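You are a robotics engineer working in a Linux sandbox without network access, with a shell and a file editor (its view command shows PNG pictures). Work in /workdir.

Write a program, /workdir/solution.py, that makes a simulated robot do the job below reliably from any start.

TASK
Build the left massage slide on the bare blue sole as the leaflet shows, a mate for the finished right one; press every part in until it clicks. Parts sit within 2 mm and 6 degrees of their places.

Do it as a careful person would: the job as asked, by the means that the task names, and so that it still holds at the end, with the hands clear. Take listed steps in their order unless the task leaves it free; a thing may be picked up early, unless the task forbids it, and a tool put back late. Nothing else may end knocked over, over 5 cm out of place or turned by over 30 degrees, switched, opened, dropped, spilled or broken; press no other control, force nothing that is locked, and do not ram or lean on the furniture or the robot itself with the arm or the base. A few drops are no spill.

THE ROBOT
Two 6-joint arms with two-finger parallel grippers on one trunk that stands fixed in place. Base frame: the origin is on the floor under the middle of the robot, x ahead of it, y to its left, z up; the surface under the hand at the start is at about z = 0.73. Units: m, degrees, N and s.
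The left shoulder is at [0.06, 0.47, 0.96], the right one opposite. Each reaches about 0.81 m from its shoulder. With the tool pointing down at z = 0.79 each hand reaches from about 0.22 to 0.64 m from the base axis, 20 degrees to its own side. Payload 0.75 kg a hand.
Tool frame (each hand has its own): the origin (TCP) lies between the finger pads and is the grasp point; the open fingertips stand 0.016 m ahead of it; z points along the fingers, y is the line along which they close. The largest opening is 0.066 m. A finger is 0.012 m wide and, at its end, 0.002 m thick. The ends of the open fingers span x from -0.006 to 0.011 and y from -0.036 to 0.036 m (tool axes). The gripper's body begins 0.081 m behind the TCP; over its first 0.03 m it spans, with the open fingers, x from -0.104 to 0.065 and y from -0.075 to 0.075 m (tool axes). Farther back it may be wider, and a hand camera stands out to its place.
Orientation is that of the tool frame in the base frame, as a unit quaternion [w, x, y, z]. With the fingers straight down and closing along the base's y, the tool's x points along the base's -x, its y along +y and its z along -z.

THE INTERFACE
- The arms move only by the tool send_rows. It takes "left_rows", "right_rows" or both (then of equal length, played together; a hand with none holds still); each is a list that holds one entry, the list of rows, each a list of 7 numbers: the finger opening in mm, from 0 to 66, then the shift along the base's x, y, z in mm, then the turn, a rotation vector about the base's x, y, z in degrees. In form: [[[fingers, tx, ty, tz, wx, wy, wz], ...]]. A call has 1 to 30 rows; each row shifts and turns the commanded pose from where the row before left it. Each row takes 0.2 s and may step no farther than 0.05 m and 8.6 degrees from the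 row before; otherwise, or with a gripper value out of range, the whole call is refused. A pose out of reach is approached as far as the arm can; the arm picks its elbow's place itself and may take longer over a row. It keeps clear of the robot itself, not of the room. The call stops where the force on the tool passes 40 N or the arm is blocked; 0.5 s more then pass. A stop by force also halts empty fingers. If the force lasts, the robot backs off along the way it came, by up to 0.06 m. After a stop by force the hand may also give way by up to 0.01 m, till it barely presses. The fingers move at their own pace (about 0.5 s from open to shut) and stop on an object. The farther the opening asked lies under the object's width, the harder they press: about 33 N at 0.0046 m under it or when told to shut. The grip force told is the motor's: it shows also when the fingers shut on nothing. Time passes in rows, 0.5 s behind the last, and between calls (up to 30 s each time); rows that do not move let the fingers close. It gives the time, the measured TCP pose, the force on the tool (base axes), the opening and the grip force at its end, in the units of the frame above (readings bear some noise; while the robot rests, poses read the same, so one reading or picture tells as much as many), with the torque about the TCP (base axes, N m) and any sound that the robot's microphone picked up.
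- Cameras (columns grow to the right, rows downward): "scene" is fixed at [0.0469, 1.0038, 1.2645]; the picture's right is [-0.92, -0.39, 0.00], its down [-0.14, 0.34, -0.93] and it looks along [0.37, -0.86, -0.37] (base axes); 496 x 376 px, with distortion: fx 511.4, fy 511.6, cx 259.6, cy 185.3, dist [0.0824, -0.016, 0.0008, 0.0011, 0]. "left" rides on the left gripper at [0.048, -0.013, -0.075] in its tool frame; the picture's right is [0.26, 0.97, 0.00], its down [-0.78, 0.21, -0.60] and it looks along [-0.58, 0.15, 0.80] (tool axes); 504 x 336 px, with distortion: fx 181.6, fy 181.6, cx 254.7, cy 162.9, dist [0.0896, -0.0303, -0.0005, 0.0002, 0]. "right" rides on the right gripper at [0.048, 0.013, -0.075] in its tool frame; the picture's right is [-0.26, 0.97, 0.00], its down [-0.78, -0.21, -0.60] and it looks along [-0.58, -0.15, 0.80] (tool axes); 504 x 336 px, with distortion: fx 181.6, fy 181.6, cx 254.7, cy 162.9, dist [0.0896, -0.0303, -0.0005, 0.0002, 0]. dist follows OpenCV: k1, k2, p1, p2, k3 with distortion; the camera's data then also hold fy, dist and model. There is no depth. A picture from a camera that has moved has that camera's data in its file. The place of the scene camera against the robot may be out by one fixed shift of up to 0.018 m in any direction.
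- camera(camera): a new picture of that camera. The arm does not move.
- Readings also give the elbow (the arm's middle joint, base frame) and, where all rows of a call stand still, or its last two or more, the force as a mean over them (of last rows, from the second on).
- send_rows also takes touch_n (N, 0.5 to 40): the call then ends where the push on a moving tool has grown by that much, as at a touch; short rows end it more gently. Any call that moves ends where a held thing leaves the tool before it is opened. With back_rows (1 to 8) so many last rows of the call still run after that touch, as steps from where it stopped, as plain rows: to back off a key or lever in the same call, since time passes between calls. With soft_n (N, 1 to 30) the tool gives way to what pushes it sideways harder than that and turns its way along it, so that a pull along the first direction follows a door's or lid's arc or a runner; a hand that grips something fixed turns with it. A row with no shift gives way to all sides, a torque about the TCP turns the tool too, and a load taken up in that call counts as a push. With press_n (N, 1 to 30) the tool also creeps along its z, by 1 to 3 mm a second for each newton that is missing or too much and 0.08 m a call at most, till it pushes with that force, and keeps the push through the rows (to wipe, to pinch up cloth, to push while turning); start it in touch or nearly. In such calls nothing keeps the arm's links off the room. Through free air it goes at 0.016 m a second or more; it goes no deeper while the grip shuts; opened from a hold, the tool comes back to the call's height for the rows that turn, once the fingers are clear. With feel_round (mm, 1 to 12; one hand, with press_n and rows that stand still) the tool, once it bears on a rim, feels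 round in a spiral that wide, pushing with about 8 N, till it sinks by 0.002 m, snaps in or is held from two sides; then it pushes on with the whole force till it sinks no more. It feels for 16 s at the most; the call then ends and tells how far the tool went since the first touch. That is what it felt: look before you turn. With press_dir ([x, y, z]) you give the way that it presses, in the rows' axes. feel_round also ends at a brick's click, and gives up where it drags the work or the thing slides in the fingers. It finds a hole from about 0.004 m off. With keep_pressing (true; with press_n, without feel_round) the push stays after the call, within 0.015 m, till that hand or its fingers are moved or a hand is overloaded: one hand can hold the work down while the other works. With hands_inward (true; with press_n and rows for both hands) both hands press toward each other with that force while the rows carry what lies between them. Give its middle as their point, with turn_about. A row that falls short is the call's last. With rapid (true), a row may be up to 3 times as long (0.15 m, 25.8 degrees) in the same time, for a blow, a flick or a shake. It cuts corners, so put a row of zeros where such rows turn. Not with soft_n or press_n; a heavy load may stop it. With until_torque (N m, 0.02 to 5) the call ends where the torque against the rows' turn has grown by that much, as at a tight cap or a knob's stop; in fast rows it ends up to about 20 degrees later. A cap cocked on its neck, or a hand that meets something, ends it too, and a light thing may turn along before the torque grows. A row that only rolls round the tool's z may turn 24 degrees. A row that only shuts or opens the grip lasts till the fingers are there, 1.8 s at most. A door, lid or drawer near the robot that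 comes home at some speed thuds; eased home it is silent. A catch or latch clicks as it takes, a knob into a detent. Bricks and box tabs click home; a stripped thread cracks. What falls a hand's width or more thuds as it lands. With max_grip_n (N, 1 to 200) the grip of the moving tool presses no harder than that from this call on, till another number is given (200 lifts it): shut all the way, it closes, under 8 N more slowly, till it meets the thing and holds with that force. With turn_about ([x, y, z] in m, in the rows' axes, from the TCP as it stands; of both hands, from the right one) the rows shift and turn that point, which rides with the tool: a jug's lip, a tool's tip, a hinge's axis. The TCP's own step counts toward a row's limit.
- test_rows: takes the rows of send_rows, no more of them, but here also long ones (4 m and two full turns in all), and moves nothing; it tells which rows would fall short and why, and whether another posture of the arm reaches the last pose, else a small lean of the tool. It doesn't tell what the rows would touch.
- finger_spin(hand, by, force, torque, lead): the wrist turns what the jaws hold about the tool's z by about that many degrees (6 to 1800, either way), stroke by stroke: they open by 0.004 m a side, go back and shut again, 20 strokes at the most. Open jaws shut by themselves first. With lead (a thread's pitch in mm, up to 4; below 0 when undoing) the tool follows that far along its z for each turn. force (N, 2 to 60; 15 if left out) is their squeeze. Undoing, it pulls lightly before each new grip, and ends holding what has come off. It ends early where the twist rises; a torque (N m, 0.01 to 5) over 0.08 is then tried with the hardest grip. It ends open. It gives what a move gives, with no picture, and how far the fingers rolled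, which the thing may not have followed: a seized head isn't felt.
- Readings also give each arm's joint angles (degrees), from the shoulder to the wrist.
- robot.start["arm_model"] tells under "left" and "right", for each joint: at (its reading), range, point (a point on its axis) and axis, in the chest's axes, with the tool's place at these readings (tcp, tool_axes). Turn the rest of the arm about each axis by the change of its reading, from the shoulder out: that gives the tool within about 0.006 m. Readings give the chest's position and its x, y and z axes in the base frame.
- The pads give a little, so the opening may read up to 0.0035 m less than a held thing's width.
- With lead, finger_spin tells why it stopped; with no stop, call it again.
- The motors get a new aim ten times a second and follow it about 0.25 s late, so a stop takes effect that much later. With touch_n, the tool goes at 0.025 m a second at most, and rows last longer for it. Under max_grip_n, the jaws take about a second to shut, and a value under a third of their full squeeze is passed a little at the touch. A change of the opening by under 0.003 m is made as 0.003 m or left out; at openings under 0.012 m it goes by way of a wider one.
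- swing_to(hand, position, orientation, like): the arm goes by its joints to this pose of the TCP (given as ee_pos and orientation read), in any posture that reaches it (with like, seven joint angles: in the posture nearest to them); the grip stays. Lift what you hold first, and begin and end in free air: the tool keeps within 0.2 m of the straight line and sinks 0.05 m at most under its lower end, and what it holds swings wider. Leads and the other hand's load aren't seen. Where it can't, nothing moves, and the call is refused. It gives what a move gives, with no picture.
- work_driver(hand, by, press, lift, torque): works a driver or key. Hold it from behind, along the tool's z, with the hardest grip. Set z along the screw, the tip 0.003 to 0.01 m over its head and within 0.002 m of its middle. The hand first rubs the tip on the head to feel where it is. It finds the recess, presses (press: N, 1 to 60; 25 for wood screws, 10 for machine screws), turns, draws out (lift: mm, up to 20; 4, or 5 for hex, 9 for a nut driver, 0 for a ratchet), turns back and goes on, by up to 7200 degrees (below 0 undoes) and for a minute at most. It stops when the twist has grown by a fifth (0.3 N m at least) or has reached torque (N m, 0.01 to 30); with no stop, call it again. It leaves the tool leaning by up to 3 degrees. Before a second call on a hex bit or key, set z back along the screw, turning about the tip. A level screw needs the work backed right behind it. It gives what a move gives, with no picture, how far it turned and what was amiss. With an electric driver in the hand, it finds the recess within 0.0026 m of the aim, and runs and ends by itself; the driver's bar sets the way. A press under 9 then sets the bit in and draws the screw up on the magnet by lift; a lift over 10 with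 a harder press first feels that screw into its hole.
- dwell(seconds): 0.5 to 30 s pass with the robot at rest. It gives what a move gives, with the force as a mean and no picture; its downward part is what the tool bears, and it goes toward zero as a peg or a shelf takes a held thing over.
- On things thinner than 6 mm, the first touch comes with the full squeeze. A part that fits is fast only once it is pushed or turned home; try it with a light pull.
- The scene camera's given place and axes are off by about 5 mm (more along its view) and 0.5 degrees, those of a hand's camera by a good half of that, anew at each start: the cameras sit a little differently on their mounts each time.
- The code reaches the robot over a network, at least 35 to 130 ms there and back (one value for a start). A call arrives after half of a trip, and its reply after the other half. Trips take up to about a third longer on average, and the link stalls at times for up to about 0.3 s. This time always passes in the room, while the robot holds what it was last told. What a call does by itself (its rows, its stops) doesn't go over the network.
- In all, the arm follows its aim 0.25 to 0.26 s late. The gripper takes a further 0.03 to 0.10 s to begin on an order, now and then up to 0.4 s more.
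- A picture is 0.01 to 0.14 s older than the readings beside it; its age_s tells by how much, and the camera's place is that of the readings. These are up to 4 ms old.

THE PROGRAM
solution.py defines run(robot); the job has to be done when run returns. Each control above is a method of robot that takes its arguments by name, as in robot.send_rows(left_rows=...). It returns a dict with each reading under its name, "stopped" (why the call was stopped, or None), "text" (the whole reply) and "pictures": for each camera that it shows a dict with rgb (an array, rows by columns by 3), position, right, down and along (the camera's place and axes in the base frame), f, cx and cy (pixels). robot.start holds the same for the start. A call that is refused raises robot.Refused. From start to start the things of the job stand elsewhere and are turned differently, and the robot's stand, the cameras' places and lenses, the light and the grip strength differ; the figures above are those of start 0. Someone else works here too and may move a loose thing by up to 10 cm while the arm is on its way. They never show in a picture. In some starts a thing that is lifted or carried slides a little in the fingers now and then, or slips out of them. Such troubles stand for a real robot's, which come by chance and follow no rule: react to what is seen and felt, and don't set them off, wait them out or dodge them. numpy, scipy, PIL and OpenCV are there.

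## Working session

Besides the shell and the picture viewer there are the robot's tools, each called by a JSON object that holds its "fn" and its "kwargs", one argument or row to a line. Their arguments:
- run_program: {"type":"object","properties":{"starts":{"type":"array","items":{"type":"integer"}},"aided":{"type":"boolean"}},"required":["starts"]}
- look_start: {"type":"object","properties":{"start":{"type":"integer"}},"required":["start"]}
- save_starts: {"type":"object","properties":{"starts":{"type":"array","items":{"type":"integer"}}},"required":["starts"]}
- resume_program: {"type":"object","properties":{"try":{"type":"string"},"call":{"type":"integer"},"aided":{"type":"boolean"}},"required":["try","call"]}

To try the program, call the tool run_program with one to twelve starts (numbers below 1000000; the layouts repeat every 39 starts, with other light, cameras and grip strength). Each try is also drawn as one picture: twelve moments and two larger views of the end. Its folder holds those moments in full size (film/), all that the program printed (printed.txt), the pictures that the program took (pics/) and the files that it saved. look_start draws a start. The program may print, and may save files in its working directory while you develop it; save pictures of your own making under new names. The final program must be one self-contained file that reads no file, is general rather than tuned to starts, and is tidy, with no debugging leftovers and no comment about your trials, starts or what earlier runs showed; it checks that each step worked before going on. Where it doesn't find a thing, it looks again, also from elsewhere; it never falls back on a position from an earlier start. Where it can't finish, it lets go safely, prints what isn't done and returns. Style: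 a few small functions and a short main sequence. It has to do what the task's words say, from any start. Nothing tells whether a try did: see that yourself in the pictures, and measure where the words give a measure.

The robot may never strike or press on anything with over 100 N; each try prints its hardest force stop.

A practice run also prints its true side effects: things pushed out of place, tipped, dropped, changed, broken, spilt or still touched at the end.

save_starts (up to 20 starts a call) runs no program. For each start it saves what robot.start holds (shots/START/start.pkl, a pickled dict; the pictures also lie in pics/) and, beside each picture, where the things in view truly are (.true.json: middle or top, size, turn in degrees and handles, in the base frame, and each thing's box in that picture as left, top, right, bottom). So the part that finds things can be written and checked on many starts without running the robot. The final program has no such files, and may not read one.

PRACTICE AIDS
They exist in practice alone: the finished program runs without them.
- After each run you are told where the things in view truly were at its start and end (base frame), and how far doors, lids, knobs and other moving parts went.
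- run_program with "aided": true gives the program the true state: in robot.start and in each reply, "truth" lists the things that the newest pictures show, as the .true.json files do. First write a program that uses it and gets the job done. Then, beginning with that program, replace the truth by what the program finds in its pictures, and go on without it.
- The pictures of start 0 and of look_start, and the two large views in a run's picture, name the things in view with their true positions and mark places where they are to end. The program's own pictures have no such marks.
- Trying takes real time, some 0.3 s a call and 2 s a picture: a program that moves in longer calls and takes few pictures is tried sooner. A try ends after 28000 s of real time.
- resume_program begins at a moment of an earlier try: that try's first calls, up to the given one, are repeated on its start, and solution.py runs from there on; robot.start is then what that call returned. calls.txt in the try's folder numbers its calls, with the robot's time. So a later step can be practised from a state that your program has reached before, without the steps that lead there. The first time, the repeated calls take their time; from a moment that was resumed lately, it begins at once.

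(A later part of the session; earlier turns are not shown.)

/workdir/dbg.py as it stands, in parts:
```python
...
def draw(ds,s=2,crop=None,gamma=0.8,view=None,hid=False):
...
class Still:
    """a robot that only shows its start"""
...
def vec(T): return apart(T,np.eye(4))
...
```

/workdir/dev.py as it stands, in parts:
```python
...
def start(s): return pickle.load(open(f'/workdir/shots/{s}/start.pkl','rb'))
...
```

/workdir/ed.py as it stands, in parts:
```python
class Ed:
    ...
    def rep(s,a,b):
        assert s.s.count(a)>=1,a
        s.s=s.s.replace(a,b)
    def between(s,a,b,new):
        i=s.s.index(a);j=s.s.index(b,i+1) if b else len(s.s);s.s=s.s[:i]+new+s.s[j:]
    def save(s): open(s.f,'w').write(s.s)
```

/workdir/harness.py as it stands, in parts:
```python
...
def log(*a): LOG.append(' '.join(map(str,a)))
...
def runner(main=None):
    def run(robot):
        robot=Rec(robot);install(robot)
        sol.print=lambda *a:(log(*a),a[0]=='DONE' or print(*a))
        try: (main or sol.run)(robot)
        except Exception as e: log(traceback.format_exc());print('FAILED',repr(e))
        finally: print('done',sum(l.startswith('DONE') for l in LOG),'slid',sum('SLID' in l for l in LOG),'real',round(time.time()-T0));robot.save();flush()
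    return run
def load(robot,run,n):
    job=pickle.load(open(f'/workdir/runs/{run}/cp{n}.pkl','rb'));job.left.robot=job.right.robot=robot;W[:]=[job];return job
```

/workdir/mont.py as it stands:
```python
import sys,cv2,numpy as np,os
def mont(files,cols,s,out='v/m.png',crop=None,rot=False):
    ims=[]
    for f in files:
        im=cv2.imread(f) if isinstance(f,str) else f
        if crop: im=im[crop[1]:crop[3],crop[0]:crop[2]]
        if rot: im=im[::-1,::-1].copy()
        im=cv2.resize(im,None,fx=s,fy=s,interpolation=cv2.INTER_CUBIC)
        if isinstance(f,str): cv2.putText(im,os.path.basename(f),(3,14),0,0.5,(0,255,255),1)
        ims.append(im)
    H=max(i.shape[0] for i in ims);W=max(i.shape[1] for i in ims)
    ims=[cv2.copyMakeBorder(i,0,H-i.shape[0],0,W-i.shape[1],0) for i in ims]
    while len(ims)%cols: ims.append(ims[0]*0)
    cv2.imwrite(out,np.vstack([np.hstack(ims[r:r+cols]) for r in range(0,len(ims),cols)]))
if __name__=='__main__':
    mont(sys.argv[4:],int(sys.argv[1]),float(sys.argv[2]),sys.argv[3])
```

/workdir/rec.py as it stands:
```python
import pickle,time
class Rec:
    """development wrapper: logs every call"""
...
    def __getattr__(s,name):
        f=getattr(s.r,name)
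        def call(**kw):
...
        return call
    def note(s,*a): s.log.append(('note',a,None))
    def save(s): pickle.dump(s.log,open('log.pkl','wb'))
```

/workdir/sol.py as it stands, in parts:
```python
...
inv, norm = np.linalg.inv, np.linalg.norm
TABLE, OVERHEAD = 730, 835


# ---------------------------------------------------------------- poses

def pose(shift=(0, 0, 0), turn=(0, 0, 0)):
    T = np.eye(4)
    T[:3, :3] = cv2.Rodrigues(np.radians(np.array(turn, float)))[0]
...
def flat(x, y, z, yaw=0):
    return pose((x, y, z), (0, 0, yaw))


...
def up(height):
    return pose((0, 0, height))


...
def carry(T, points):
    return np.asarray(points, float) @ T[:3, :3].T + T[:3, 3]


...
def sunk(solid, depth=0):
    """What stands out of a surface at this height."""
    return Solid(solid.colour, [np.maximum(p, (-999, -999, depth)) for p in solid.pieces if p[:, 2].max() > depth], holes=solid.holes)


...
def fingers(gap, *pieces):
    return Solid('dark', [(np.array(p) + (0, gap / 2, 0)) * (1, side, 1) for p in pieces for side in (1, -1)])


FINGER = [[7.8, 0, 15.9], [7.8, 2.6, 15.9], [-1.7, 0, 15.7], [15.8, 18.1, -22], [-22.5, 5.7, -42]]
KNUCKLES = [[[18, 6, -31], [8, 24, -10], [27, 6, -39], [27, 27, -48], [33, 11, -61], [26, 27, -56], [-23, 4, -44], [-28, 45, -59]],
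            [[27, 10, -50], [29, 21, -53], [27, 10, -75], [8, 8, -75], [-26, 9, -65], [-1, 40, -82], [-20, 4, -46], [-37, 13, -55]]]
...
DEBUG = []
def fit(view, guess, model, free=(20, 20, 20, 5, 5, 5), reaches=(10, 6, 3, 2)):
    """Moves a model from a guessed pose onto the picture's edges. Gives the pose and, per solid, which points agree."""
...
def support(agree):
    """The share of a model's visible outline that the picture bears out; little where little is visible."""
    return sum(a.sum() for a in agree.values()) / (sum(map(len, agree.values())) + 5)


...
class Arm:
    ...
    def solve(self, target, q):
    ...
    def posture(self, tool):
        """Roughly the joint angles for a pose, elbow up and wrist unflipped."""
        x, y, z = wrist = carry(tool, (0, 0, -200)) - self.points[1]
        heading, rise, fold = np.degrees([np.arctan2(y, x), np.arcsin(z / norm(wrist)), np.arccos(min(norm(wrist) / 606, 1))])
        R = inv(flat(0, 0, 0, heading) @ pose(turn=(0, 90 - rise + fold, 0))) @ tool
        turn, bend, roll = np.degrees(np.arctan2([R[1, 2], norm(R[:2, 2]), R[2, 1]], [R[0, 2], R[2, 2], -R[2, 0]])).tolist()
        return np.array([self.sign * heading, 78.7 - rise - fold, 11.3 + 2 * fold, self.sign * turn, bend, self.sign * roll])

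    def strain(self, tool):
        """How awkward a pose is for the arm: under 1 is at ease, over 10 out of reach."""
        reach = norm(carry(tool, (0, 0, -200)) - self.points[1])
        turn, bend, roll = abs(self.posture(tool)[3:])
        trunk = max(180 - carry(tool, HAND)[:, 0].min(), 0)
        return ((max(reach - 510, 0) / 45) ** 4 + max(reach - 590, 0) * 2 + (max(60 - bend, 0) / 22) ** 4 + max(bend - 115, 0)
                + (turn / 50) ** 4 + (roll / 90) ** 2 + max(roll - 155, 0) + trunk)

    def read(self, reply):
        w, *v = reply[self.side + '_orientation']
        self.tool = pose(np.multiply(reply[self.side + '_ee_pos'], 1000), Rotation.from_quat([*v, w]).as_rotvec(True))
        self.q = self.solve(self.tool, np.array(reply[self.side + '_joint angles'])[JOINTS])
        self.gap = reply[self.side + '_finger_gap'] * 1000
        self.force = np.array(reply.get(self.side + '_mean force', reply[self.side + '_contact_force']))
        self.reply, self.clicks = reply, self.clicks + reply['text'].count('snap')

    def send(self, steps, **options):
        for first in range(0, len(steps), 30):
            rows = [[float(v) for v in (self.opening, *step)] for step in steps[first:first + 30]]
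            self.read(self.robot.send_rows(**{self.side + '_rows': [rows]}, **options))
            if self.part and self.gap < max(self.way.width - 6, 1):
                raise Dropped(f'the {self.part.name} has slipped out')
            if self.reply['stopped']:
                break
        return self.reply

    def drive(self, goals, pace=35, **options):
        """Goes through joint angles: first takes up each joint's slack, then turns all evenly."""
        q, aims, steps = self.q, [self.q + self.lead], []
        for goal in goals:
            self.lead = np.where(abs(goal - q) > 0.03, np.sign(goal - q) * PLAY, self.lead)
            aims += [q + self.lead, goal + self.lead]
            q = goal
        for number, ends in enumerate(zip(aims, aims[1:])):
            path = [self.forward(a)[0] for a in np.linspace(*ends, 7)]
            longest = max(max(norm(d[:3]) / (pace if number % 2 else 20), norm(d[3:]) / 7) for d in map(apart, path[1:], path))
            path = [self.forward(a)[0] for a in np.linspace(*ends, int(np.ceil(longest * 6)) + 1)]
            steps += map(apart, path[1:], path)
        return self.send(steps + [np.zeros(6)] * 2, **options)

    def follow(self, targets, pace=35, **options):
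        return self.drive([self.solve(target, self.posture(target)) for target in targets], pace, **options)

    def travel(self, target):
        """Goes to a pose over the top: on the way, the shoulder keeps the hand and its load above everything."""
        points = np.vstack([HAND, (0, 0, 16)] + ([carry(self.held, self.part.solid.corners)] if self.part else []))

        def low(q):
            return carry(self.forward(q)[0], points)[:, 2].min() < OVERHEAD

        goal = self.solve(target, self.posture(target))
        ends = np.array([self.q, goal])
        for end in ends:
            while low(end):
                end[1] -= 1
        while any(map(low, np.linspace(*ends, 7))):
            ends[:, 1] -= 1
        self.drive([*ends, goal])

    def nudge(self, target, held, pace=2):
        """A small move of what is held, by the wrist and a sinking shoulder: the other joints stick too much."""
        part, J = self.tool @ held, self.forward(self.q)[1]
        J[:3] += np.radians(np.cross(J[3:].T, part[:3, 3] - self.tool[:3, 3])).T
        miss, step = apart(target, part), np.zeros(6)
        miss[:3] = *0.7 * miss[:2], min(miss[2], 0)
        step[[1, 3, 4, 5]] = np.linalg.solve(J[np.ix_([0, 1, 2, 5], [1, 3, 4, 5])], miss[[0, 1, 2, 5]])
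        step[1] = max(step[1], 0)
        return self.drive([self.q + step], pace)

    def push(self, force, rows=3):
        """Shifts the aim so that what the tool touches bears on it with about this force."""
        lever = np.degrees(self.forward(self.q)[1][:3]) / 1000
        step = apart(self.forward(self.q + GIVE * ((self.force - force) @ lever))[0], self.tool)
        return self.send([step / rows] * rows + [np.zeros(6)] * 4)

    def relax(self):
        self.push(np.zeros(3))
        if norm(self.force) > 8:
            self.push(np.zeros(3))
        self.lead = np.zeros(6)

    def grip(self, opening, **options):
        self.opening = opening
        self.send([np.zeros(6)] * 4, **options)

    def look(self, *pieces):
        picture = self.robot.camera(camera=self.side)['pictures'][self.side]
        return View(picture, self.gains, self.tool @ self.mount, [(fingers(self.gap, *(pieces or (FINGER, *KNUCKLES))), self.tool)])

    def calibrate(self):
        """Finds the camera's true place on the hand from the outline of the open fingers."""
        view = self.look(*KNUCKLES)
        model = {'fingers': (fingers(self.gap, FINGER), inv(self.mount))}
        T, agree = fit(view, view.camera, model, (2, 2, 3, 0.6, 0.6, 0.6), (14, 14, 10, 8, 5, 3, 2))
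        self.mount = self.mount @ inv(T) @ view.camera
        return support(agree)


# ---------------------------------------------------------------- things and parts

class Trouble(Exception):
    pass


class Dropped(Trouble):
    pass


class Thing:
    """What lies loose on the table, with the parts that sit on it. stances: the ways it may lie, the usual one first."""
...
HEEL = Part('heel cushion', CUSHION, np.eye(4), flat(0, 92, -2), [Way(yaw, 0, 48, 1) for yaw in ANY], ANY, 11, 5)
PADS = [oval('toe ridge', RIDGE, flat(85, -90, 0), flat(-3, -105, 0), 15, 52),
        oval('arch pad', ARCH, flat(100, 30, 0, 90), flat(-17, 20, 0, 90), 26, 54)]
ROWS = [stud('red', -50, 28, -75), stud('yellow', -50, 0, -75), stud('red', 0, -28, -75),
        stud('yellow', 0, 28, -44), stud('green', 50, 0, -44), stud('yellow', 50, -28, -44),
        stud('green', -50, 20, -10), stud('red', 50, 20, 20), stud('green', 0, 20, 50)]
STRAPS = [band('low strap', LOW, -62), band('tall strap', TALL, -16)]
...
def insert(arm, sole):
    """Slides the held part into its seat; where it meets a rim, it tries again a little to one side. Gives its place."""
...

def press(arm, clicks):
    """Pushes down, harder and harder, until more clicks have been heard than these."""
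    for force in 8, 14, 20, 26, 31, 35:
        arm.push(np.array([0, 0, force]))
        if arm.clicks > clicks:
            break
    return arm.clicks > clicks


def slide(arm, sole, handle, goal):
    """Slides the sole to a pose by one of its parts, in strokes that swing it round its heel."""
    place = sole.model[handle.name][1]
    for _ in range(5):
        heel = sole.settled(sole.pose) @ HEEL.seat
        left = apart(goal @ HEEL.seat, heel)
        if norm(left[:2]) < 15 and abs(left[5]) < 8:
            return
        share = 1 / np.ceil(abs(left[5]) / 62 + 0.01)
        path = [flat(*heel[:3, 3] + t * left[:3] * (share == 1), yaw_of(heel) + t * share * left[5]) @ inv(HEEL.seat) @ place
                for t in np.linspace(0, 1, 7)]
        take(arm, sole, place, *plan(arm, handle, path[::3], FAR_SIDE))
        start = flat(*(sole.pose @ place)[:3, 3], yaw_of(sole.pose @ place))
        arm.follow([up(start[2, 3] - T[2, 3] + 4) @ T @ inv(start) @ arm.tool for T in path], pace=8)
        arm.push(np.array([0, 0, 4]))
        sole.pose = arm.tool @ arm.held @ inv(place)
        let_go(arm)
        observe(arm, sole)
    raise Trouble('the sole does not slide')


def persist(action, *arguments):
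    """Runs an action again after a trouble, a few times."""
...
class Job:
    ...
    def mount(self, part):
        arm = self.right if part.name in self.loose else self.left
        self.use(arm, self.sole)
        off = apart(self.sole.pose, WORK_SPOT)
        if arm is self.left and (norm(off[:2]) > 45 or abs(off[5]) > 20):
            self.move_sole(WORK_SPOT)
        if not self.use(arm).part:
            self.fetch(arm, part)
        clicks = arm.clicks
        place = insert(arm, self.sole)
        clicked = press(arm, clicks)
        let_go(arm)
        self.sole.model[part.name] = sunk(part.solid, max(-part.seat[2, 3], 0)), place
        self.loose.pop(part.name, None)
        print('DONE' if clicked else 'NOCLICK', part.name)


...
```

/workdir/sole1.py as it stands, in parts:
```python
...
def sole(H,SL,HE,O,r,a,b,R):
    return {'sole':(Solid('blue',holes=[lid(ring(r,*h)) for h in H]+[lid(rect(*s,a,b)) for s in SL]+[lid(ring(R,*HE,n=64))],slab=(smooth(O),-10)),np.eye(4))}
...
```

```bash
cd /workdir && cat harness.py ed.py tab.py; cat solution.py; ls; ls runs | tail -30
```

```text
"""development only: logs, debug pictures and check points round sol.py"""
import sys,pickle,os,time,traceback,glob
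sys.path.insert(0,'/workdir')
from dbg import *
from rec import Rec
import sol
LOG=[];N=[0];W=[];T0=time.time()
def log(*a): LOG.append(' '.join(map(str,a)))
def r1(x): return ' '.join(f'{v:.1f}' for v in np.ravel(x))
def wrap(obj,name,after=None,before=None):
    f=getattr(obj,name)
    def g(*a,**k):
        if before: before(*a,**k)
        r=f(*a,**k)
        if after: after(r,*a,**k)
        return r
    setattr(obj,name,g)
def sup(d): return np.mean(d['seen']&(abs(d['r'])<1))
def shot(tag,Ts):
    if not sol.DEBUG: return ''
    N[0]+=1;v=sol.DEBUG[-1]['view'];al=[d for d in sol.DEBUG if d['view'] is v]
    ds=[d for d in al if any(d['T'] is T or np.allclose(d['T'],T) for T in Ts)][-1:] or [max(al,key=sup)]
    ds=[d for d in al if d.get('held')]+ds
    cv2.imwrite(f'd{N[0]:03d}_{tag}.jpg'.replace(' ','').replace(',','_'),draw(ds),[1,85])
    out=' '.join(f"[{sup(d):.2f} n{len(d['r'])}]" for d in ds);sol.DEBUG.clear();return f'd{N[0]} {out}'
def rel(arm):
    if arm.part and W: return vec(inv(W[0].sole.pose@arm.part.seat)@arm.tool@arm.held)
def flush(): open('log.txt','w').write('\n'.join(LOG)+'\n')
def install(robot):
    f=sol.observe
    def observe(arm,thing,*a,**k):
        try: return f(arm,thing,*a,**k)
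        finally: log('  see',thing.name,r1(xyzyaw(thing.pose)),shot(thing.name,[thing.pose]),*(['rel',r1(rel(arm)),'| slip',r1(vec(inv(arm.g0)@arm.held))] if arm.part else []))
    sol.observe=observe
    def tracked(r,arm,view):
        ds=[d for d in sol.DEBUG if d['view'] is view]
        if ds:
            slid=arm.gripped is not arm.g1;arm.g1=arm.gripped
            (max(ds,key=sup) if slid else ds[0])['held']=True
            if slid: log('  SLID',[round(sup(d),2) for d in ds])
    wrap(sol,'track',tracked)
    def taken(r,arm,*a): arm.g0=arm.g1=arm.gripped
    wrap(sol,'take',taken)
    wrap(sol,'match',lambda r,v,t,g,radius,turn:log('  match',t.name,round(support(r[1]),2),r1(xyzyaw(r[0])),shot('match'+t.name,[r[0]]) if radius>50 else ''))
    def state(arm):
        x=[l for l in arm.reply['text'].split('\n') if not l.startswith(('left_','right_','chest','time','left joints allow','right joints allow'))]
        e=rel(arm);return (r1(e[:3]) if e is not None else 'tcp '+r1(arm.tool[:3,3]))+f' F{arm.force[2]:.0f} '+' '.join(x)[:200]
    def nudge(r,arm,*a,**k):
        if LOG[-1].startswith('    nudge'): LOG[-1]+='| '+state(arm)
        else: log('    nudge',state(arm))
    wrap(Arm,'nudge',nudge)
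    def push(r,arm,f,*a,**k):
        if LOG[-1].startswith('    push'): LOG[-1]+=f'| {f[2]:.0f}: '+state(arm)
        else: log(f'    push {f[2]:.0f}:',state(arm))
    wrap(Arm,'push',push)
    def follow(r,arm,t,*a,**k):
        s=state(arm);e=apart(arm.tool,t[-1])
        if norm(e[:3])>14 or norm(e[3:])>4 or arm.force[2]>7.5 or not s.endswith(' '): log('    follow err',r1(e),s,'q',r1(arm.q))
    wrap(Arm,'follow',follow)
    wrap(Arm,'travel',lambda r,arm,t,*a:follow(r,arm,[t]))
    wrap(Arm,'read',lambda r,arm,x:x.get('stopped') and log('    STOPPED',x['stopped'],'|',state(arm),'gap',round(arm.gap,1)))
    wrap(Arm,'calibrate',lambda r,arm:log('  calibrate',arm.side,r and round(r,2),r1(vec(arm.mount))))
    wrap(Arm,'grip',lambda r,arm,o,**k:log('    grip',round(o),'gap',round(arm.gap,1),state(arm)))
    wrap(sol,'plan',lambda r,arm,part,places,*a,**k:log('plan',part.name,'w',r[0].width,'tilt',round(np.degrees(np.arcsin(norm(r[1][:2,2])))),'q',r1(arm.posture(places[0]@r[1]))))
    wrap(sol,'stand_up',before=lambda *a:log('STAND UP'))
    wrap(sol,'set_down',before=lambda arm,T:log('  set down',r1(xyzyaw(T)),'q',r1(arm.posture(T@inv(arm.held)))))
    def checkpoint(action,*a):
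        job=action.__self__;W[:]=[job];n=sum(e[0] not in('start','note') for e in robot.log)
        job.left.robot=job.right.robot=None;pickle.dump(job,open(f'cp{n}.pkl','wb'));job.left.robot=job.right.robot=robot
        log('==',action.__name__,getattr(a[0],'name','') if a else '','after call',n,'real',round(time.time()-T0));flush()
    wrap(sol,'persist',before=checkpoint)
def runner(main=None):
    def run(robot):
        robot=Rec(robot);install(robot)
        sol.print=lambda *a:(log(*a),a[0]=='DONE' or print(*a))
        try: (main or sol.run)(robot)
        except Exception as e: log(traceback.format_exc());print('FAILED',repr(e))
        finally: print('done',sum(l.startswith('DONE') for l in LOG),'slid',sum('SLID' in l for l in LOG),'real',round(time.time()-T0));robot.save();flush()
    return run
def load(robot,run,n):
    job=pickle.load(open(f'/workdir/runs/{run}/cp{n}.pkl','rb'));job.left.robot=job.right.robot=robot;W[:]=[job];return job
class Ed:
    def __init__(s,f='/workdir/sol.py'): s.f=f;s.s=open(f).read()
    def rep(s,a,b):
        assert s.s.count(a)>=1,a
        s.s=s.s.replace(a,b)
    def between(s,a,b,new):
        i=s.s.index(a);j=s.s.index(b,i+1) if b else len(s.s);s.s=s.s[:i]+new+s.s[j:]
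    def save(s): open(s.f,'w').write(s.s)
import sys,re,glob
import numpy as np
def parts(f):
    cur=None
    for l in open(f):
        if l.startswith('plan'):
            m=re.match(r'plan (.*) w (\d+) tilt (\d+) q (.*)',l)
            if cur and cur['tries']: yield cur
            cur=dict(name=m[1],w=int(m[2]),tilt=int(m[3]),q=m[4],tries=0,nudges=0,slip=[],sup=[],sole=[],F=None,z=None,done='')
        elif cur:
            if '| slip' in l:
                cur['slip'].append([float(x) for x in l.split('| slip')[1].split()[:6]]);s=re.findall(r'\[(\S+) n',l)
                if len(s)>1: cur['sup'].append(float(s[0]));cur['sole'].append(float(s[-1]))
            elif l.startswith('    nudge') and 'tcp' not in l: cur['tries']+=1;cur['nudges']+=l.count('|')+1
            elif 'snap' in l:
                m=re.search(r'(\S+) (\S+) (\S+) F(\d+) heard',l);cur['F']=m and m[4];cur['z']=m and m.groups()[:3]
            elif l.startswith(('DONE','NOCLICK')): cur['done']=l.split()[0][0]+l.split()[-1]
    if cur and cur['tries']: yield cur
if __name__=='__main__':
  for f in sorted(glob.glob(f'runs/{sys.argv[1]}*/log.txt')):
    print(f)
    for p in parts(f):
        s=np.array(p['slip'])
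        if len(sys.argv)>2 or p['tries']>1 or abs(s[:,:3]).max()>1.3 or abs(s[:,3:]).max()>1.2 or min(p['sup']+[1])<.6 or p['w']>50:
            print('  ',p['name'][:20],p['w'],p['tilt'],'tries',p['tries'],p['nudges'],'sup',p['sup'][:3],'slip',s[0].tolist(),s[2].tolist(),p['z'],p['F'],p['done'])
import pickle,cv2,numpy as np
def run(robot):
    L=pickle.load(open('/workdir/runs/024_start59/log.pkl','rb'))
    rows=L[489][1]['right_rows'][0]
    def snap(i):
        for c in 'scene','right': cv2.imwrite(f'{c}{i}.png',robot.camera(camera=c)['pictures'][c]['rgb'][...,::-1])
    snap(0);robot.dwell(seconds=2);snap(1)
    for i,row in enumerate(rows):
        r=robot.send_rows(right_rows=[[row]]);print(np.round(row,1),r['right_ee_pos']);snap(i+2)
__pycache__
an11.py
an16.py
an16b.py
an17.py
an18.py
an19.py
an7.py
an8.py
an9.py
arm.py
ba.py
board1.pkl
board1.py
board2.pkl
board2.py
chk1.py
dbg.py
dev.py
ed.py
fing.py
fing2.py
harness.py
lay.py
models0.py
mont.py
ph.py
pics
rec.py
runs
shapes.py
shots
sol.py
sol_v1.py
sol_v2.py
sole1.pkl
sole1.py
sole2.pkl
sole2.py
solenorm.py
solution.py
start0
strap1.pkl
strap1.py
strap2.py
t1.py
t2.py
t3.py
t4.py
tab.py
v
views8.pkl
vis.py
z1.py
z2.py
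z3.py
z4.py
z5.py
z6.py
z7.py
z8.py
zoom.py
014_start0
015_start0
016_start0
017_start0
018_start0
019_start0
020_start10
020_start12
020_start14
020_start19
020_start2
020_start20
020_start30
020_start32
020_start36
020_start37
020_start4
020_start7
021_start0
022_start0
023_start0
024_start44
024_start46
024_start52
024_start58
024_start59
024_start61
024_start66
024_start75
025_start59
```

```bash
cd /workdir && grep -h calibrate runs/024*/log.txt | head -20; grep -c "trying again" runs/024*/log.txt; grep -h "trying again" runs/024*/log.txt | sort | uniq -c; cat rec.py dbg.py; grep -n "==\|DONE" runs/024_start59/log.txt | tail -12
```

```text
runs/024_start44/log.txt:0
runs/024_start46/log.txt:0
runs/024_start52/log.txt:0
runs/024_start58/log.txt:0
runs/024_start59/log.txt:0
runs/024_start61/log.txt:0
runs/024_start66/log.txt:0
runs/024_start75/log.txt:0
import pickle,time
class Rec:
    """development wrapper: logs every call"""
    def __init__(s,robot): s.r=robot;s.spent={};s.start=robot.start;s.Refused=robot.Refused;s.log=[('start',{},robot.start)]
    def __getattr__(s,name):
        f=getattr(s.r,name)
        def call(**kw):
            t=time.time();r=f(**kw);s.spent[name]=s.spent.get(name,0)+time.time()-t;s.log.append((name,kw,r));return r
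        return call
    def note(s,*a): s.log.append(('note',a,None))
    def save(s): pickle.dump(s.log,open('log.pkl','wb'))
from sol import *
import sol,pickle
from mont import mont
np.set_printoptions(precision=2,suppress=True,linewidth=170)
def draw(ds,s=2,crop=None,gamma=0.8,view=None,hid=False):
    if isinstance(ds,dict): ds=[ds]
    view=view or ds[0]['view']
    im=(255*np.clip(view.rgb[...,::-1]/255,0,1)**gamma).astype(np.uint8)
    if hid: im[view.hidden>0,0]=120
    im=cv2.resize(im,None,fx=s,fy=s,interpolation=cv2.INTER_CUBIC)
    for d in ds:
        uv=view.pixels(carry(d['T'],d['points']))
        for u,ok,r in zip(uv,d['seen'],d['r']):
            c=(0,255,0) if ok and abs(r)<1 else (0,255,255) if ok else (0,0,255)
            x,y=np.round((u+.5)*s-.5).astype(int)
            if 0<=y<im.shape[0] and 0<=x<im.shape[1]: im[y:y+1+(s>2),x:x+1+(s>2)]=c
    if crop: im=im[crop[1]*s:crop[3]*s,crop[0]*s:crop[2]*s]
    return im
class Still:
    """a robot that only shows its start"""
    def __init__(s,st): s.start=st
    def camera(s,camera): return s.start
def vec(T): return apart(T,np.eye(4))
def xyzyaw(T): return np.r_[T[:3,3],yaw_of(T),np.degrees(T[:2,2])]
def scatter(x,y,c=None,title='',size=220):
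    im=np.full((size,size,3),255,np.uint8);x=np.array(x,float);y=np.array(y,float)
    mx,my=abs(x).max()*1.05+1e-9,abs(y).max()*1.05+1e-9
    cv2.line(im,(size//2,0),(size//2,size),(200,200,200));cv2.line(im,(0,size//2),(size,size//2),(200,200,200))
    pal=[(200,0,0),(0,150,0),(0,0,220),(0,0,0),(200,0,200),(0,160,200)]
    for i in range(len(x)): cv2.circle(im,(int(size/2*(1+x[i]/mx)),int(size/2*(1-y[i]/my))),1,pal[int(c[i])%6 if c is not None else 0],-1)
    cv2.putText(im,f'{title} {mx:.2f} {my:.2f}',(2,12),0,.42,(0,0,0));cv2.rectangle(im,(0,0),(size-1,size-1),(0,0,0))
    return im
146:== step 9 after call 298 real 864 {'camera': 101, 'send_rows': 732}
161:DONE green stud at 0, -44 0.93
162:== step 10 after call 339 real 979 {'camera': 110, 'send_rows': 834}
177:DONE yellow stud at -28, -44 0.93
178:== step 11 after call 374 real 1081 {'camera': 122, 'send_rows': 920}
193:DONE green stud at 20, -10 0.93
194:== step 12 after call 410 real 1178 {'camera': 132, 'send_rows': 1006}
209:DONE red stud at 20, 20 0.93
210:== step 13 after call 447 real 1266 {'camera': 139, 'send_rows': 1083}
225:DONE green stud at 20, 50 0.93
226:== step 14 after call 485 real 1365 {'camera': 150, 'send_rows': 1169}
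228:== step 15 after call 486 real 1370 {'camera': 150, 'send_rows': 1174}
```

```bash
cd /workdir && cat > c1.py <<'EOF'
from dbg import *
import glob
for f in sorted(glob.glob('shots/*/start.pkl'))[:60]:
    st=pickle.load(open(f,'rb'));out=[]
    for side in 'left','right':
        a=Arm(Still(st),side);s=a.calibrate();out.append((round(s,2),np.round(a.gains,2).tolist()))
    print(f.split('/')[1],out)
EOF
python c1.py; sed -n 226,260p runs/024_start59/log.txt | cut -c1-220; ls runs/024_start59/*.pkl
```

```text
0 [(np.float64(0.94), [0.95, 1.04, 1.13]), (np.float64(0.97), [0.99, 1.06, 1.08])]
1 [(np.float64(0.96), [0.8, 0.77, 0.75]), (np.float64(0.97), [1.01, 0.99, 0.94])]
10 [(np.float64(0.85), [0.8, 0.78, 0.79]), (np.float64(0.86), [0.79, 0.77, 0.76])]
11 [(np.float64(0.95), [0.94, 0.96, 0.89]), (np.float64(0.98), [1.03, 1.0, 0.97])]
12 [(np.float64(0.96), [0.9, 0.92, 0.94]), (np.float64(0.97), [1.03, 1.04, 1.04])]
13 [(np.float64(0.95), [0.82, 0.85, 0.83]), (np.float64(0.84), [0.87, 0.84, 0.83])]
14 [(np.float64(0.97), [0.84, 0.85, 0.87]), (np.float64(0.98), [0.85, 0.88, 0.89])]
15 [(np.float64(0.83), [0.88, 0.86, 0.85]), (np.float64(0.98), [0.83, 0.83, 0.83])]
16 [(np.float64(0.96), [0.98, 0.99, 1.01]), (np.float64(0.8), [0.87, 0.89, 0.93])]
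17 [(np.float64(0.96), [0.96, 0.91, 0.89]), (np.float64(0.98), [1.03, 0.98, 0.95])]
18 [(np.float64(0.96), [0.99, 0.96, 0.97]), (np.float64(0.98), [0.79, 0.83, 0.85])]
19 [(np.float64(0.96), [0.92, 0.88, 0.85]), (np.float64(0.98), [1.07, 1.05, 1.01])]
2 [(np.float64(0.95), [0.73, 0.77, 0.76]), (np.float64(0.97), [0.88, 0.89, 0.88])]
20 [(np.float64(0.96), [0.86, 0.85, 0.8]), (np.float64(0.97), [0.81, 0.78, 0.71])]
21 [(np.float64(0.91), [0.74, 0.76, 0.77]), (np.float64(0.97), [0.75, 0.76, 0.76])]
22 [(np.float64(0.97), [0.82, 0.82, 0.84]), (np.float64(0.91), [1.0, 0.99, 1.03])]
23 [(np.float64(0.92), [0.96, 0.92, 0.94]), (np.float64(0.94), [0.84, 0.88, 0.96])]
24 [(np.float64(0.91), [0.98, 0.96, 0.9]), (np.float64(0.95), [0.96, 0.94, 0.89])]
25 [(np.float64(0.95), [0.83, 0.83, 0.83]), (np.float64(0.98), [0.98, 0.96, 0.94])]
26 [(np.float64(0.81), [1.02, 1.01, 1.01]), (np.float64(0.97), [1.05, 1.04, 1.04])]
27 [(np.float64(0.97), [1.0, 0.98, 0.97]), (np.float64(0.91), [0.81, 0.79, 0.79])]
28 [(np.float64(0.93), [0.66, 0.64, 0.63]), (np.float64(0.96), [0.77, 0.78, 0.8])]
29 [(np.float64(0.9), [0.66, 0.69, 0.71]), (np.float64(0.96), [0.79, 0.76, 0.72])]
3 [(np.float64(0.53), [0.91, 0.92, 0.94]), (np.float64(0.72), [0.79, 0.81, 0.81])]
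30 [(np.float64(0.95), [0.91, 0.89, 0.85]), (np.float64(0.97), [1.08, 1.05, 1.04])]
31 [(np.float64(0.95), [0.69, 0.72, 0.74]), (np.float64(0.98), [0.73, 0.77, 0.79])]
32 [(np.float64(0.88), [0.87, 0.89, 0.89]), (np.float64(0.97), [0.84, 0.87, 0.91])]
33 [(np.float64(0.95), [0.98, 0.95, 0.91]), (np.float64(0.93), [1.22, 1.12, 1.02])]
34 [(np.float64(0.97), [0.82, 0.77, 0.74]), (np.float64(0.97), [0.92, 0.88, 0.87])]
35 [(np.float64(0.96), [0.78, 0.79, 0.85]), (np.float64(0.98), [0.85, 0.84, 0.89])]
36 [(np.float64(0.95), [0.73, 0.74, 0.73]), (np.float64(0.96), [0.83, 0.81, 0.79])]
37 [(np.float64(0.97), [0.72, 0.71, 0.7]), (np.float64(0.83), [0.9, 0.89, 0.88])]
38 [(np.float64(0.96), [0.74, 0.77, 0.76]), (np.float64(0.97), [0.62, 0.66, 0.68])]
4 [(np.float64(0.87), [0.88, 0.88, 0.94]), (np.float64(0.98), [0.78, 0.79, 0.85])]
5 [(np.float64(0.98), [0.85, 0.8, 0.74]), (np.float64(0.96), [0.86, 0.84, 0.79])]
6 [(np.float64(0.95), [0.9, 0.88, 0.91]), (np.float64(0.97), [0.98, 0.99, 1.03])]
7 [(np.float64(0.93), [0.92, 0.88, 0.81]), (np.float64(0.97), [1.03, 1.02, 0.95])]
8 [(np.float64(0.91), [0.78, 0.77, 0.74]), (np.float64(0.97), [0.87, 0.85, 0.82])]
9 [(np.float64(0.94), [0.85, 0.84, 0.84]), (np.float64(0.97), [0.8, 0.81, 0.82])]
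== step 14 after call 485 real 1365 {'camera': 150, 'send_rows': 1169}
    follow err 2.8 -7.8 20.7 0.2 -1.9 -0.1 tcp 302.8 352.2 980.7 F1  q 26.7 -15.7 122.1 -1.1 72.0 26.8
== step 15 after call 486 real 1370 {'camera': 150, 'send_rows': 1174}
plan low strap w 34 tilt 0 q 25.2 24.6 110.9 -0.0 44.4 50.9
  see low strap 391.5 -295.9 740.1 -24.7 0.8 -3.1 d110 [0.97 n399]
  match low strap 0.0 391.5 -295.9 740.1 -24.7 0.8 -3.1 d111 [0.10 n298]
  see low strap 391.5 -295.9 740.1 -24.7 0.8 -3.1 None
  trouble: the low strap is not where it was
  match low strap 0.53 365.5 -363.6 746.3 -5.5 2.7 11.3 d112 [0.53 n670]
  match low strap 0.41 568.6 -292.0 744.8 31.9 -3.1 11.0 d113 [0.41 n457]
  match low strap 0.49 365.8 -365.9 741.3 0.5 -1.0 3.2 d114 [0.49 n620]
  match low strap 0.0 391.5 -295.9 740.1 -24.7 0.8 -3.1 d115 [0.57 n303]
  match low strap 0.69 365.3 -375.2 748.3 -14.9 -0.2 2.4 d116 [0.69 n698]
  match low strap 0.48 558.2 -310.9 746.7 77.4 3.8 -0.2 d117 [0.78 n544]
  trouble: the low strap is not to be found
  match low strap 0.55 365.4 -365.7 746.3 -6.1 3.0 10.5 d118 [0.55 n657]
  match low strap 0.4 565.7 -294.5 748.5 31.5 -3.1 11.7 d119 [0.40 n468]
  match low strap 0.49 365.6 -365.1 741.2 -0.2 -1.0 3.2 d120 [0.49 n614]
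  match low strap 0.13 549.3 -279.2 748.0 31.0 1.7 3.4 d121 [0.60 n328]
  match low strap 0.7 365.9 -373.6 747.5 -14.8 -0.8 1.6 d122 [0.71 n703]
  match low strap 0.48 563.3 -313.0 745.4 62.8 2.7 -2.3 d123 [0.82 n556]
  trouble: the low strap is not to be found
  match low strap 0.53 365.6 -365.3 746.3 -6.1 2.2 10.1 d124 [0.53 n658]
  match low strap 0.36 566.2 -291.4 745.7 34.9 -2.7 9.3 d125 [0.36 n503]
  match low strap 0.51 365.7 -366.0 741.1 0.3 -0.7 3.2 d126 [0.51 n610]
  match low strap 0.13 545.9 -283.1 751.2 32.0 -0.1 3.4 d127 [0.40 n332]
  match low strap 0.7 366.2 -373.1 747.2 -15.0 -0.9 2.3 d128 [0.70 n693]
  match low strap 0.52 563.9 -312.9 744.5 63.1 2.6 -2.6 d129 [0.85 n552]
  trouble: the low strap is not to be found
  match low strap 0.51 365.5 -364.1 745.4 -6.0 2.8 10.4 d130 [0.52 n656]
  match low strap 0.36 566.7 -289.1 744.0 37.0 -2.5 10.2 d131 [0.37 n497]
  match low strap 0.49 365.6 -365.6 741.0 3.2 -1.0 1.4 d132 [0.49 n647]
  match low strap 0.14 549.9 -279.4 746.4 30.9 1.6 3.1 d133 [0.57 n306]
  match low strap 0.72 365.9 -375.4 748.8 -15.0 -0.6 2.6 d134 [0.73 n699]
  found 365.9 -375.4 739.0 -15.0 0.0 0.0
runs/024_start59/cp0.pkl
runs/024_start59/cp1.pkl
runs/024_start59/cp10.pkl
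runs/024_start59/cp11.pkl
runs/024_start59/cp12.pkl
runs/024_start59/cp13.pkl
runs/024_start59/cp14.pkl
runs/024_start59/cp15.pkl
runs/024_start59/cp2.pkl
runs/024_start59/cp3.pkl
runs/024_start59/cp4.pkl
runs/024_start59/cp5.pkl
runs/024_start59/cp6.pkl
runs/024_start59/cp7.pkl
runs/024_start59/cp8.pkl
runs/024_start59/cp9.pkl
runs/024_start59/log.pkl
```

```bash
cd /workdir && cat > c2.py <<'EOF'
from dbg import *
import sys
ims=[]
for n in sys.argv[1:]:
    st=pickle.load(open(f'shots/{n}/start.pkl','rb'))
    for side in 'left','right':
        a=Arm(Still(st),side);m=a.mount;s=a.calibrate();print(n,side,s,vec(inv(m)@a.mount),sol.DEBUG[-1]['sd'])
        ims.append(draw(sol.DEBUG[-1],s=2,crop=(40,120,464,336)))
cv2.imwrite('v/m.png',np.vstack([np.hstack(ims[i:i+2]) for i in range(0,len(ims),2)]))
EOF
python c2.py 3 26
```

```text
3 left 0.5333333333333333 [1.83 1.27 7.06 0.02 0.56 0.02] [0.64 0.58 0.3  0.29 0.33 0.19]
3 right 0.7162162162162162 [1.5  2.29 4.53 0.17 0.07 0.23] [0.42 0.38 0.2  0.22 0.23 0.11]
26 left 0.8076923076923077 [ 2.5  -0.66 -7.71  0.22  0.21 -0.18] [0.38 0.35 0.23 0.21 0.22 0.09]
26 right 0.9727272727272728 [-1.25  1.47  3.92 -0.4  -0.24  0.09] [0.35 0.28 0.17 0.17 0.2  0.07]
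```

View /workdir/v/m.png

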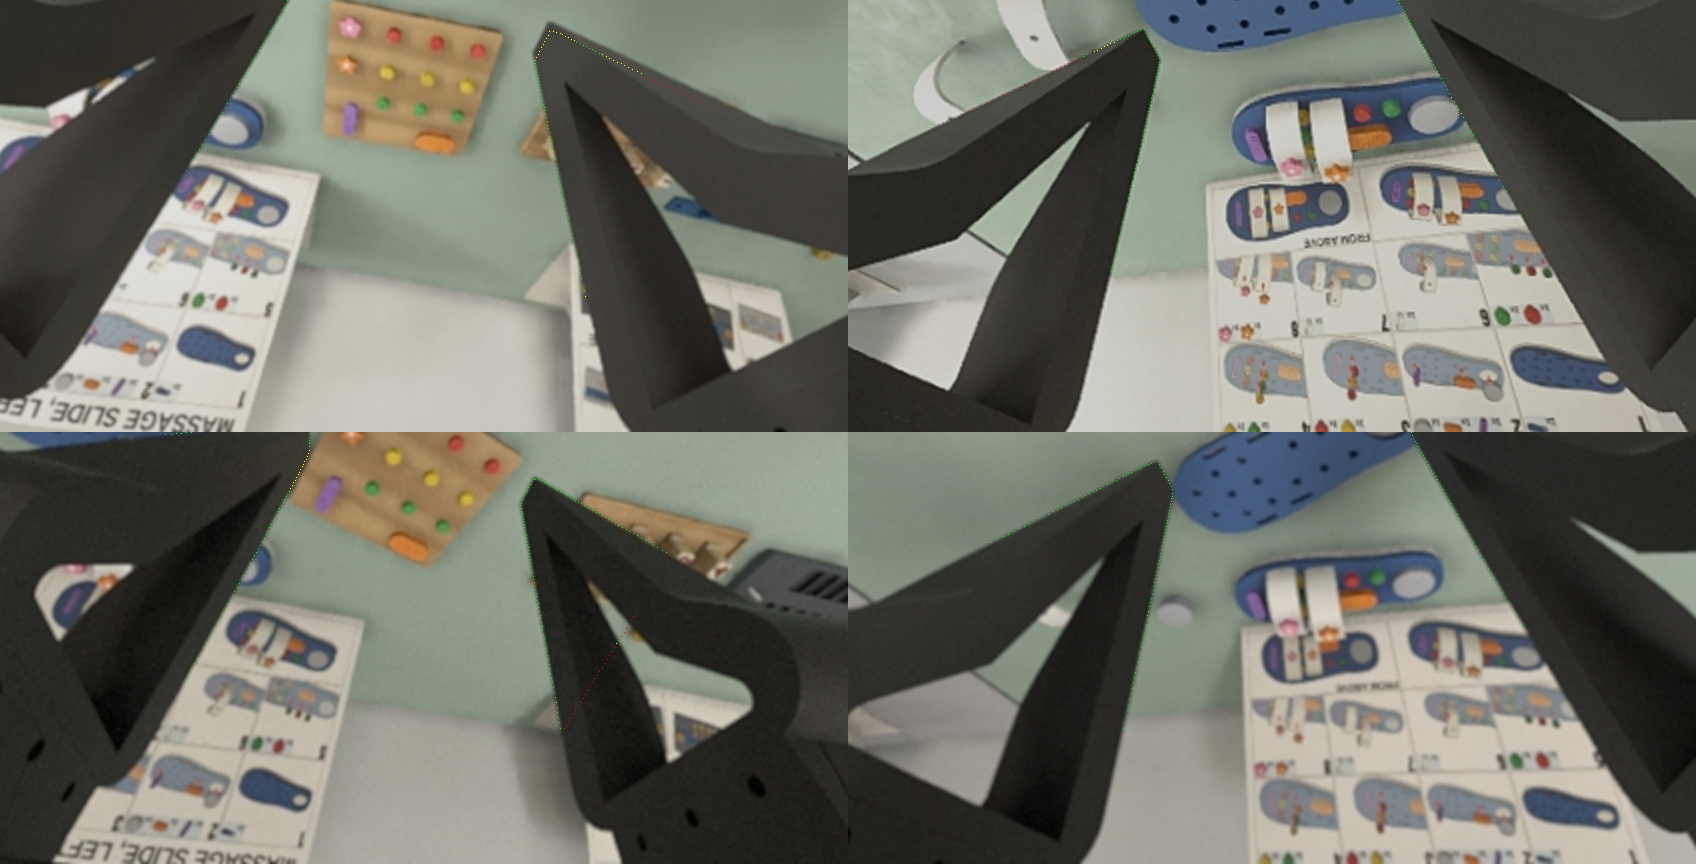

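```bash
cd /workdir && cat > c3.py <<'EOF'
from dbg import *
import glob
def cal(self,thr):
    view = self.look(*KNUCKLES)
    view.share['dark']=view.share['dark']+view.share['pale']*(view.rgb[...,1]<thr)
    model = {'fingers': (fingers(self.gap, FINGER), inv(self.mount))}
    T, agree = fit(view, view.camera, model, (2, 2, 3, 0.6, 0.6, 0.6), (14, 14, 10, 8, 5, 3, 2))
    return round(float(support(agree)),2),inv(T)@view.camera
for f in sorted(glob.glob('shots/*/start.pkl'))[:60]:
    st=pickle.load(open(f,'rb'))
    for side in 'left','right':
        a=Arm(Still(st),side);s0,m0=cal(a,0);s1,m1=cal(a,95)
        tip=carry(inv(a.mount),(3,0,13))
        d=carry(inv(m1),tip)-carry(inv(m0),tip)
        if s1<.9 or norm(d)>.15: print(f.split('/')[1],side,s0,s1,d,vec(m1))
EOF
python c3.py
```

```text
10 right 0.86 0.87 [-0.01 -0.02  0.  ] [-2.35  0.1  -5.16  0.01 -0.26 -0.02]
13 right 0.84 0.84 [-0.   -0.02  0.  ] [-1.45  3.47 -6.26 -0.09  0.25 -0.1 ]
15 left 0.83 0.81 [-0.  0.  0.] [ 2.54  3.48 -6.41 -0.14  0.09 -0.1 ]
16 right 0.8 0.81 [-0.   -0.02  0.04] [-0.35  0.95 -8.66 -0.14 -0.2   0.05]
21 left 0.91 0.89 [ 0.    0.01 -0.01] [ 1.55 -1.79 -5.   -0.    0.24 -0.12]
22 right 0.91 0.89 [ 0.   -0.    0.01] [-2.34 -0.05 -3.78 -0.12 -0.16 -0.03]
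24 left 0.91 0.88 [ 0.   -0.01  0.01] [ 0.98  0.15 -4.9  -0.1   0.28  0.14]
26 left 0.81 0.8 [ 0.   -0.01  0.01] [ 2.53 -0.68 -7.72  0.2   0.2  -0.19]
29 left 0.9 0.88 [-0.    0.   -0.01] [-1.81 -0.38 -3.94 -0.13 -0.13 -0.28]
3 left 0.53 0.93 [-0.09 -2.5   2.27] [ 2.5   3.59  4.75 -0.11  0.1   0.42]
32 left 0.88 0.87 [-0.   -0.01  0.  ] [ 0.3   0.91 -5.77 -0.44  0.08  0.07]
37 right 0.83 0.82 [-0.01 -0.    0.  ] [ 3.26 -3.48 -7.5  -0.03  0.07  0.06]
7 left 0.93 0.89 [ 0. -0.  0.] [ 2.67  0.38 -1.72 -0.31  0.08  0.25]
8 left 0.91 0.86 [-0.   -0.01  0.  ] [ 5.09 -1.05  2.36 -0.    0.66  0.18]
9 left 0.94 0.88 [-0.    0.01 -0.  ] [ 2.75  0.35 -0.63 -0.12  0.11 -0.32]
```

```bash
cd /workdir && cat > e1.py <<'EOF'
from ed import Ed
e=Ed()
e.between('    def calibrate(self):','\n\n# ---------------------------------------------------------------- things','''    def calibrate(self):
        """Finds the camera's true place on the hand from the outline of the open fingers, whose sheen may look grey."""
        for roll in 0, 20, -40, 20:
            if roll:
                self.follow([self.tool @ flat(0, 0, 0, roll)])
            view = self.look(*KNUCKLES)
            view.share['dark'] += view.share['pale'] * (view.rgb[..., 1] < 95)
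            model = {'fingers': (fingers(self.gap, FINGER), inv(self.mount))}
            T, agree = fit(view, view.camera, model, (2, 2, 3, 0.6, 0.6, 0.6), (14, 14, 10, 8, 5, 3, 2))
            if support(agree) > 0.75:
                self.mount = self.mount @ inv(T) @ view.camera
                return
        raise Trouble(f'the {self.side} camera does not show its fingers')
''')
e.rep('''# ---------------------------------------------------------------- things and parts

class Trouble(Exception):
    pass


class Dropped(Trouble):
    pass


''','''# ---------------------------------------------------------------- things and parts

''')
e.rep('''TABLE, OVERHEAD = 730, 835

''','''TABLE, OVERHEAD = 730, 835


class Trouble(Exception):
    pass

''')
e.rep('''                raise Dropped(f'the {self.part.name} has slipped out')
''','''                part, self.part = self.part, None
                raise Trouble(f'the {part.name} has slipped out')
''')
e.rep('''    def follow(self, targets, pace=35, **options):
        return self.drive([self.solve(target, self.posture(target)) for target in targets], pace, **options)
''','''    def angles(self, target):
        if self.strain(target) > 150:
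            raise Trouble(f'the {self.side} arm does not reach')
        return self.solve(target, self.posture(target))

    def follow(self, targets, pace=35):
        self.drive([self.angles(target) for target in targets], pace)
''')
e.rep("        goal = self.solve(target, self.posture(target))\n","        goal = self.angles(target)\n")
e.rep('''        return self.send(steps + [np.zeros(6)] * 2, **options)''','''        self.send(steps + [np.zeros(6)] * 2)''')
e.rep("def drive(self, goals, pace=35, **options):","def drive(self, goals, pace=35):")
e.rep("def send(self, steps, **options):","def send(self, steps):")
e.rep("[rows]}, **options))","[rows]}))")
e.rep("                break\n        return self.reply\n","                break\n")
e.rep("return self.drive([self.q + step], pace)","self.drive([self.q + step], pace)")
e.rep("return self.send([step / rows]","self.send([step / rows]")
e.rep("def grip(self, opening, **options):","def grip(self, opening):")
e.rep("self.send([np.zeros(6)] * 4, **options)","self.send([np.zeros(6)] * 4)")
e.between('def press(arm, clicks):','def slide(','''def press(arm, clicks):
    """Pushes down, harder and harder, until more clicks have been heard than these."""
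    for force in 8, 14, 20, 26, 31, 35, 37:
        arm.push(np.array([0, 0, force]))
        if arm.clicks > clicks:
            return
    arm.relax()
    arm.follow([up(25) @ arm.tool], pace=4)
    raise Trouble(f'the {arm.part.name} does not click')


''')
e.rep("        clicked = press(arm, clicks)\n","        press(arm, clicks)\n")
e.rep("        print('DONE' if clicked else 'NOCLICK', part.name)\n","        print('DONE', part.name)\n")
e.save()
EOF
python e1.py; grep -n "Dropped\|options" sol.py; sed -i 's/r and round(r,2),//' harness.py
cat > solution.py <<'EOF'
import sys,pickle; sys.path.insert(0,'/workdir')
import harness,sol
from sol import *
def main(robot):
    L=pickle.load(open('/workdir/runs/024_start59/log.pkl','rb'))
    now=robot.start
    robot.start=L[0][2]
    job=Job(robot)
    class S:
        def __init__(s,st): s.start=st
        def camera(s,camera): return s.start
    for a in job.left,job.right:
        a.robot=S(L[0][2]);a.calibrate();a.robot=robot;a.read(now)
    job.right.opening=56
    job.sole.pose,job.sole.found=flat(405,-32,750,-94),True
    for part in [HEEL]+PADS+ROWS:
        job.sole.model[part.name]=sunk(part.solid,max(-part.seat[2,3],0)),part.seat
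        job.board.model.pop(part.name,None)
    del job.loose[HEEL.name]
    for n,p in ('low strap',flat(393,-306,739,-25)),('tall strap',flat(554,-327,739,-34)):
        job.loose[n].pose,job.loose[n].found=p,True
    for part in STRAPS[:1]: sol.persist(job.mount,part)
run=harness.runner(main)
EOF
cat runs/024_start59/calls.txt | sed -n 484,492p
```

```text
647:    options = []
651:        if cost < min([60] + [option[0] for option in options]):
653:        options.append((cost, way, grip))
654:    cost, way, grip = min(options, key=lambda option: option[0])
484 744.2 s send_rows
485 744.2 s camera
486 748.8 s send_rows
487 751.2 s send_rows
488 751.2 s camera
489 753.1 s send_rows
490 753.1 s camera
491 758.8 s send_rows
492 758.8 s camera
```

{"fn": "resume_program", "kwargs": {
  "try": "024_start59",
  "call": 488
}}

```text
start 59: the program ran to its end; ended at 908 s after 85 calls; force stops 0; side effects: massage mate was pushed out of place; picture: runs/026_start59/film.png
truly, at the start (base frame, m): bare blue sole middle [0.476, -0.112, 0.74], turned 162.0 degrees; heel cushion middle [0.66, -0.316, 0.74], turned -168.0 degrees; arch pad middle [0.674, 0.21, 0.743], turned 161.0 degrees; toe ridge middle [0.621, 0.101, 0.742], turned 161.0 degrees; red massage stud middle [0.539, 0.277, 0.743], turned 161.0 degrees; yellow massage stud middle [0.586, 0.261, 0.743], turned 161.0 degrees; red massage stud middle [0.522, 0.23, 0.743], turned 161.0 degrees; yellow massage stud middle [0.57, 0.214, 0.743], turned 161.0 degrees; green massage stud middle [0.633, 0.245, 0.743], turned 161.0 degrees; yellow massage stud middle [0.553, 0.167, 0.743], turned 161.0 degrees; green massage stud middle [0.617, 0.198, 0.743], turned 161.0 degrees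; red massage stud middle [0.506, 0.183, 0.743], turned 161.0 degrees; green massage stud middle [0.601, 0.15, 0.743], turned 161.0 degrees; low slide strap middle [0.393, -0.306, 0.756], turned 155.0 degrees; tall slide strap middle [0.554, -0.327, 0.764], turned 146.0 degrees; flower charm middle [0.489, 0.136, 0.742], turned 161.0 degrees
truly, at the end (base frame, m): bare blue sole middle [0.404, -0.033, 0.74], turned 86.0 degrees; heel cushion middle [0.497, -0.039, 0.749], turned 150.0 degrees; arch pad middle [0.427, -0.018, 0.752], turned 86.0 degrees; toe ridge middle [0.301, -0.023, 0.751], turned 86.0 degrees; red massage stud middle [0.424, -0.055, 0.751], turned -174.0 degrees; yellow massage stud middle [0.364, -0.003, 0.751], turned 127.0 degrees; red massage stud middle [0.333, 0.0, 0.751], turned 146.0 degrees; yellow massage stud middle [0.36, -0.058, 0.751], turned 178.0 degrees; green massage stud middle [0.362, -0.03, 0.751], turned 135.0 degrees; yellow massage stud middle [0.331, -0.028, 0.751], turned 159.0 degrees; green massage stud middle [0.454, -0.057, 0.751], turned -174.0 degrees; red massage stud middle [0.329, -0.056, 0.751], turned 174.0 degrees; green massage stud middle [0.394, -0.053, 0.751], turned 127.0 degrees; low slide strap middle [0.344, -0.029, 0.767], turned -94.0 degrees; tall slide strap middle [0.554, -0.327, 0.764], turned 146.0 degrees; flower charm middle [0.488, 0.139, 0.742], turned 163.0 degrees
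the low strap is not where it was: trying again
the low strap is not where it was: trying again
done 1 slid 0 real 226
```

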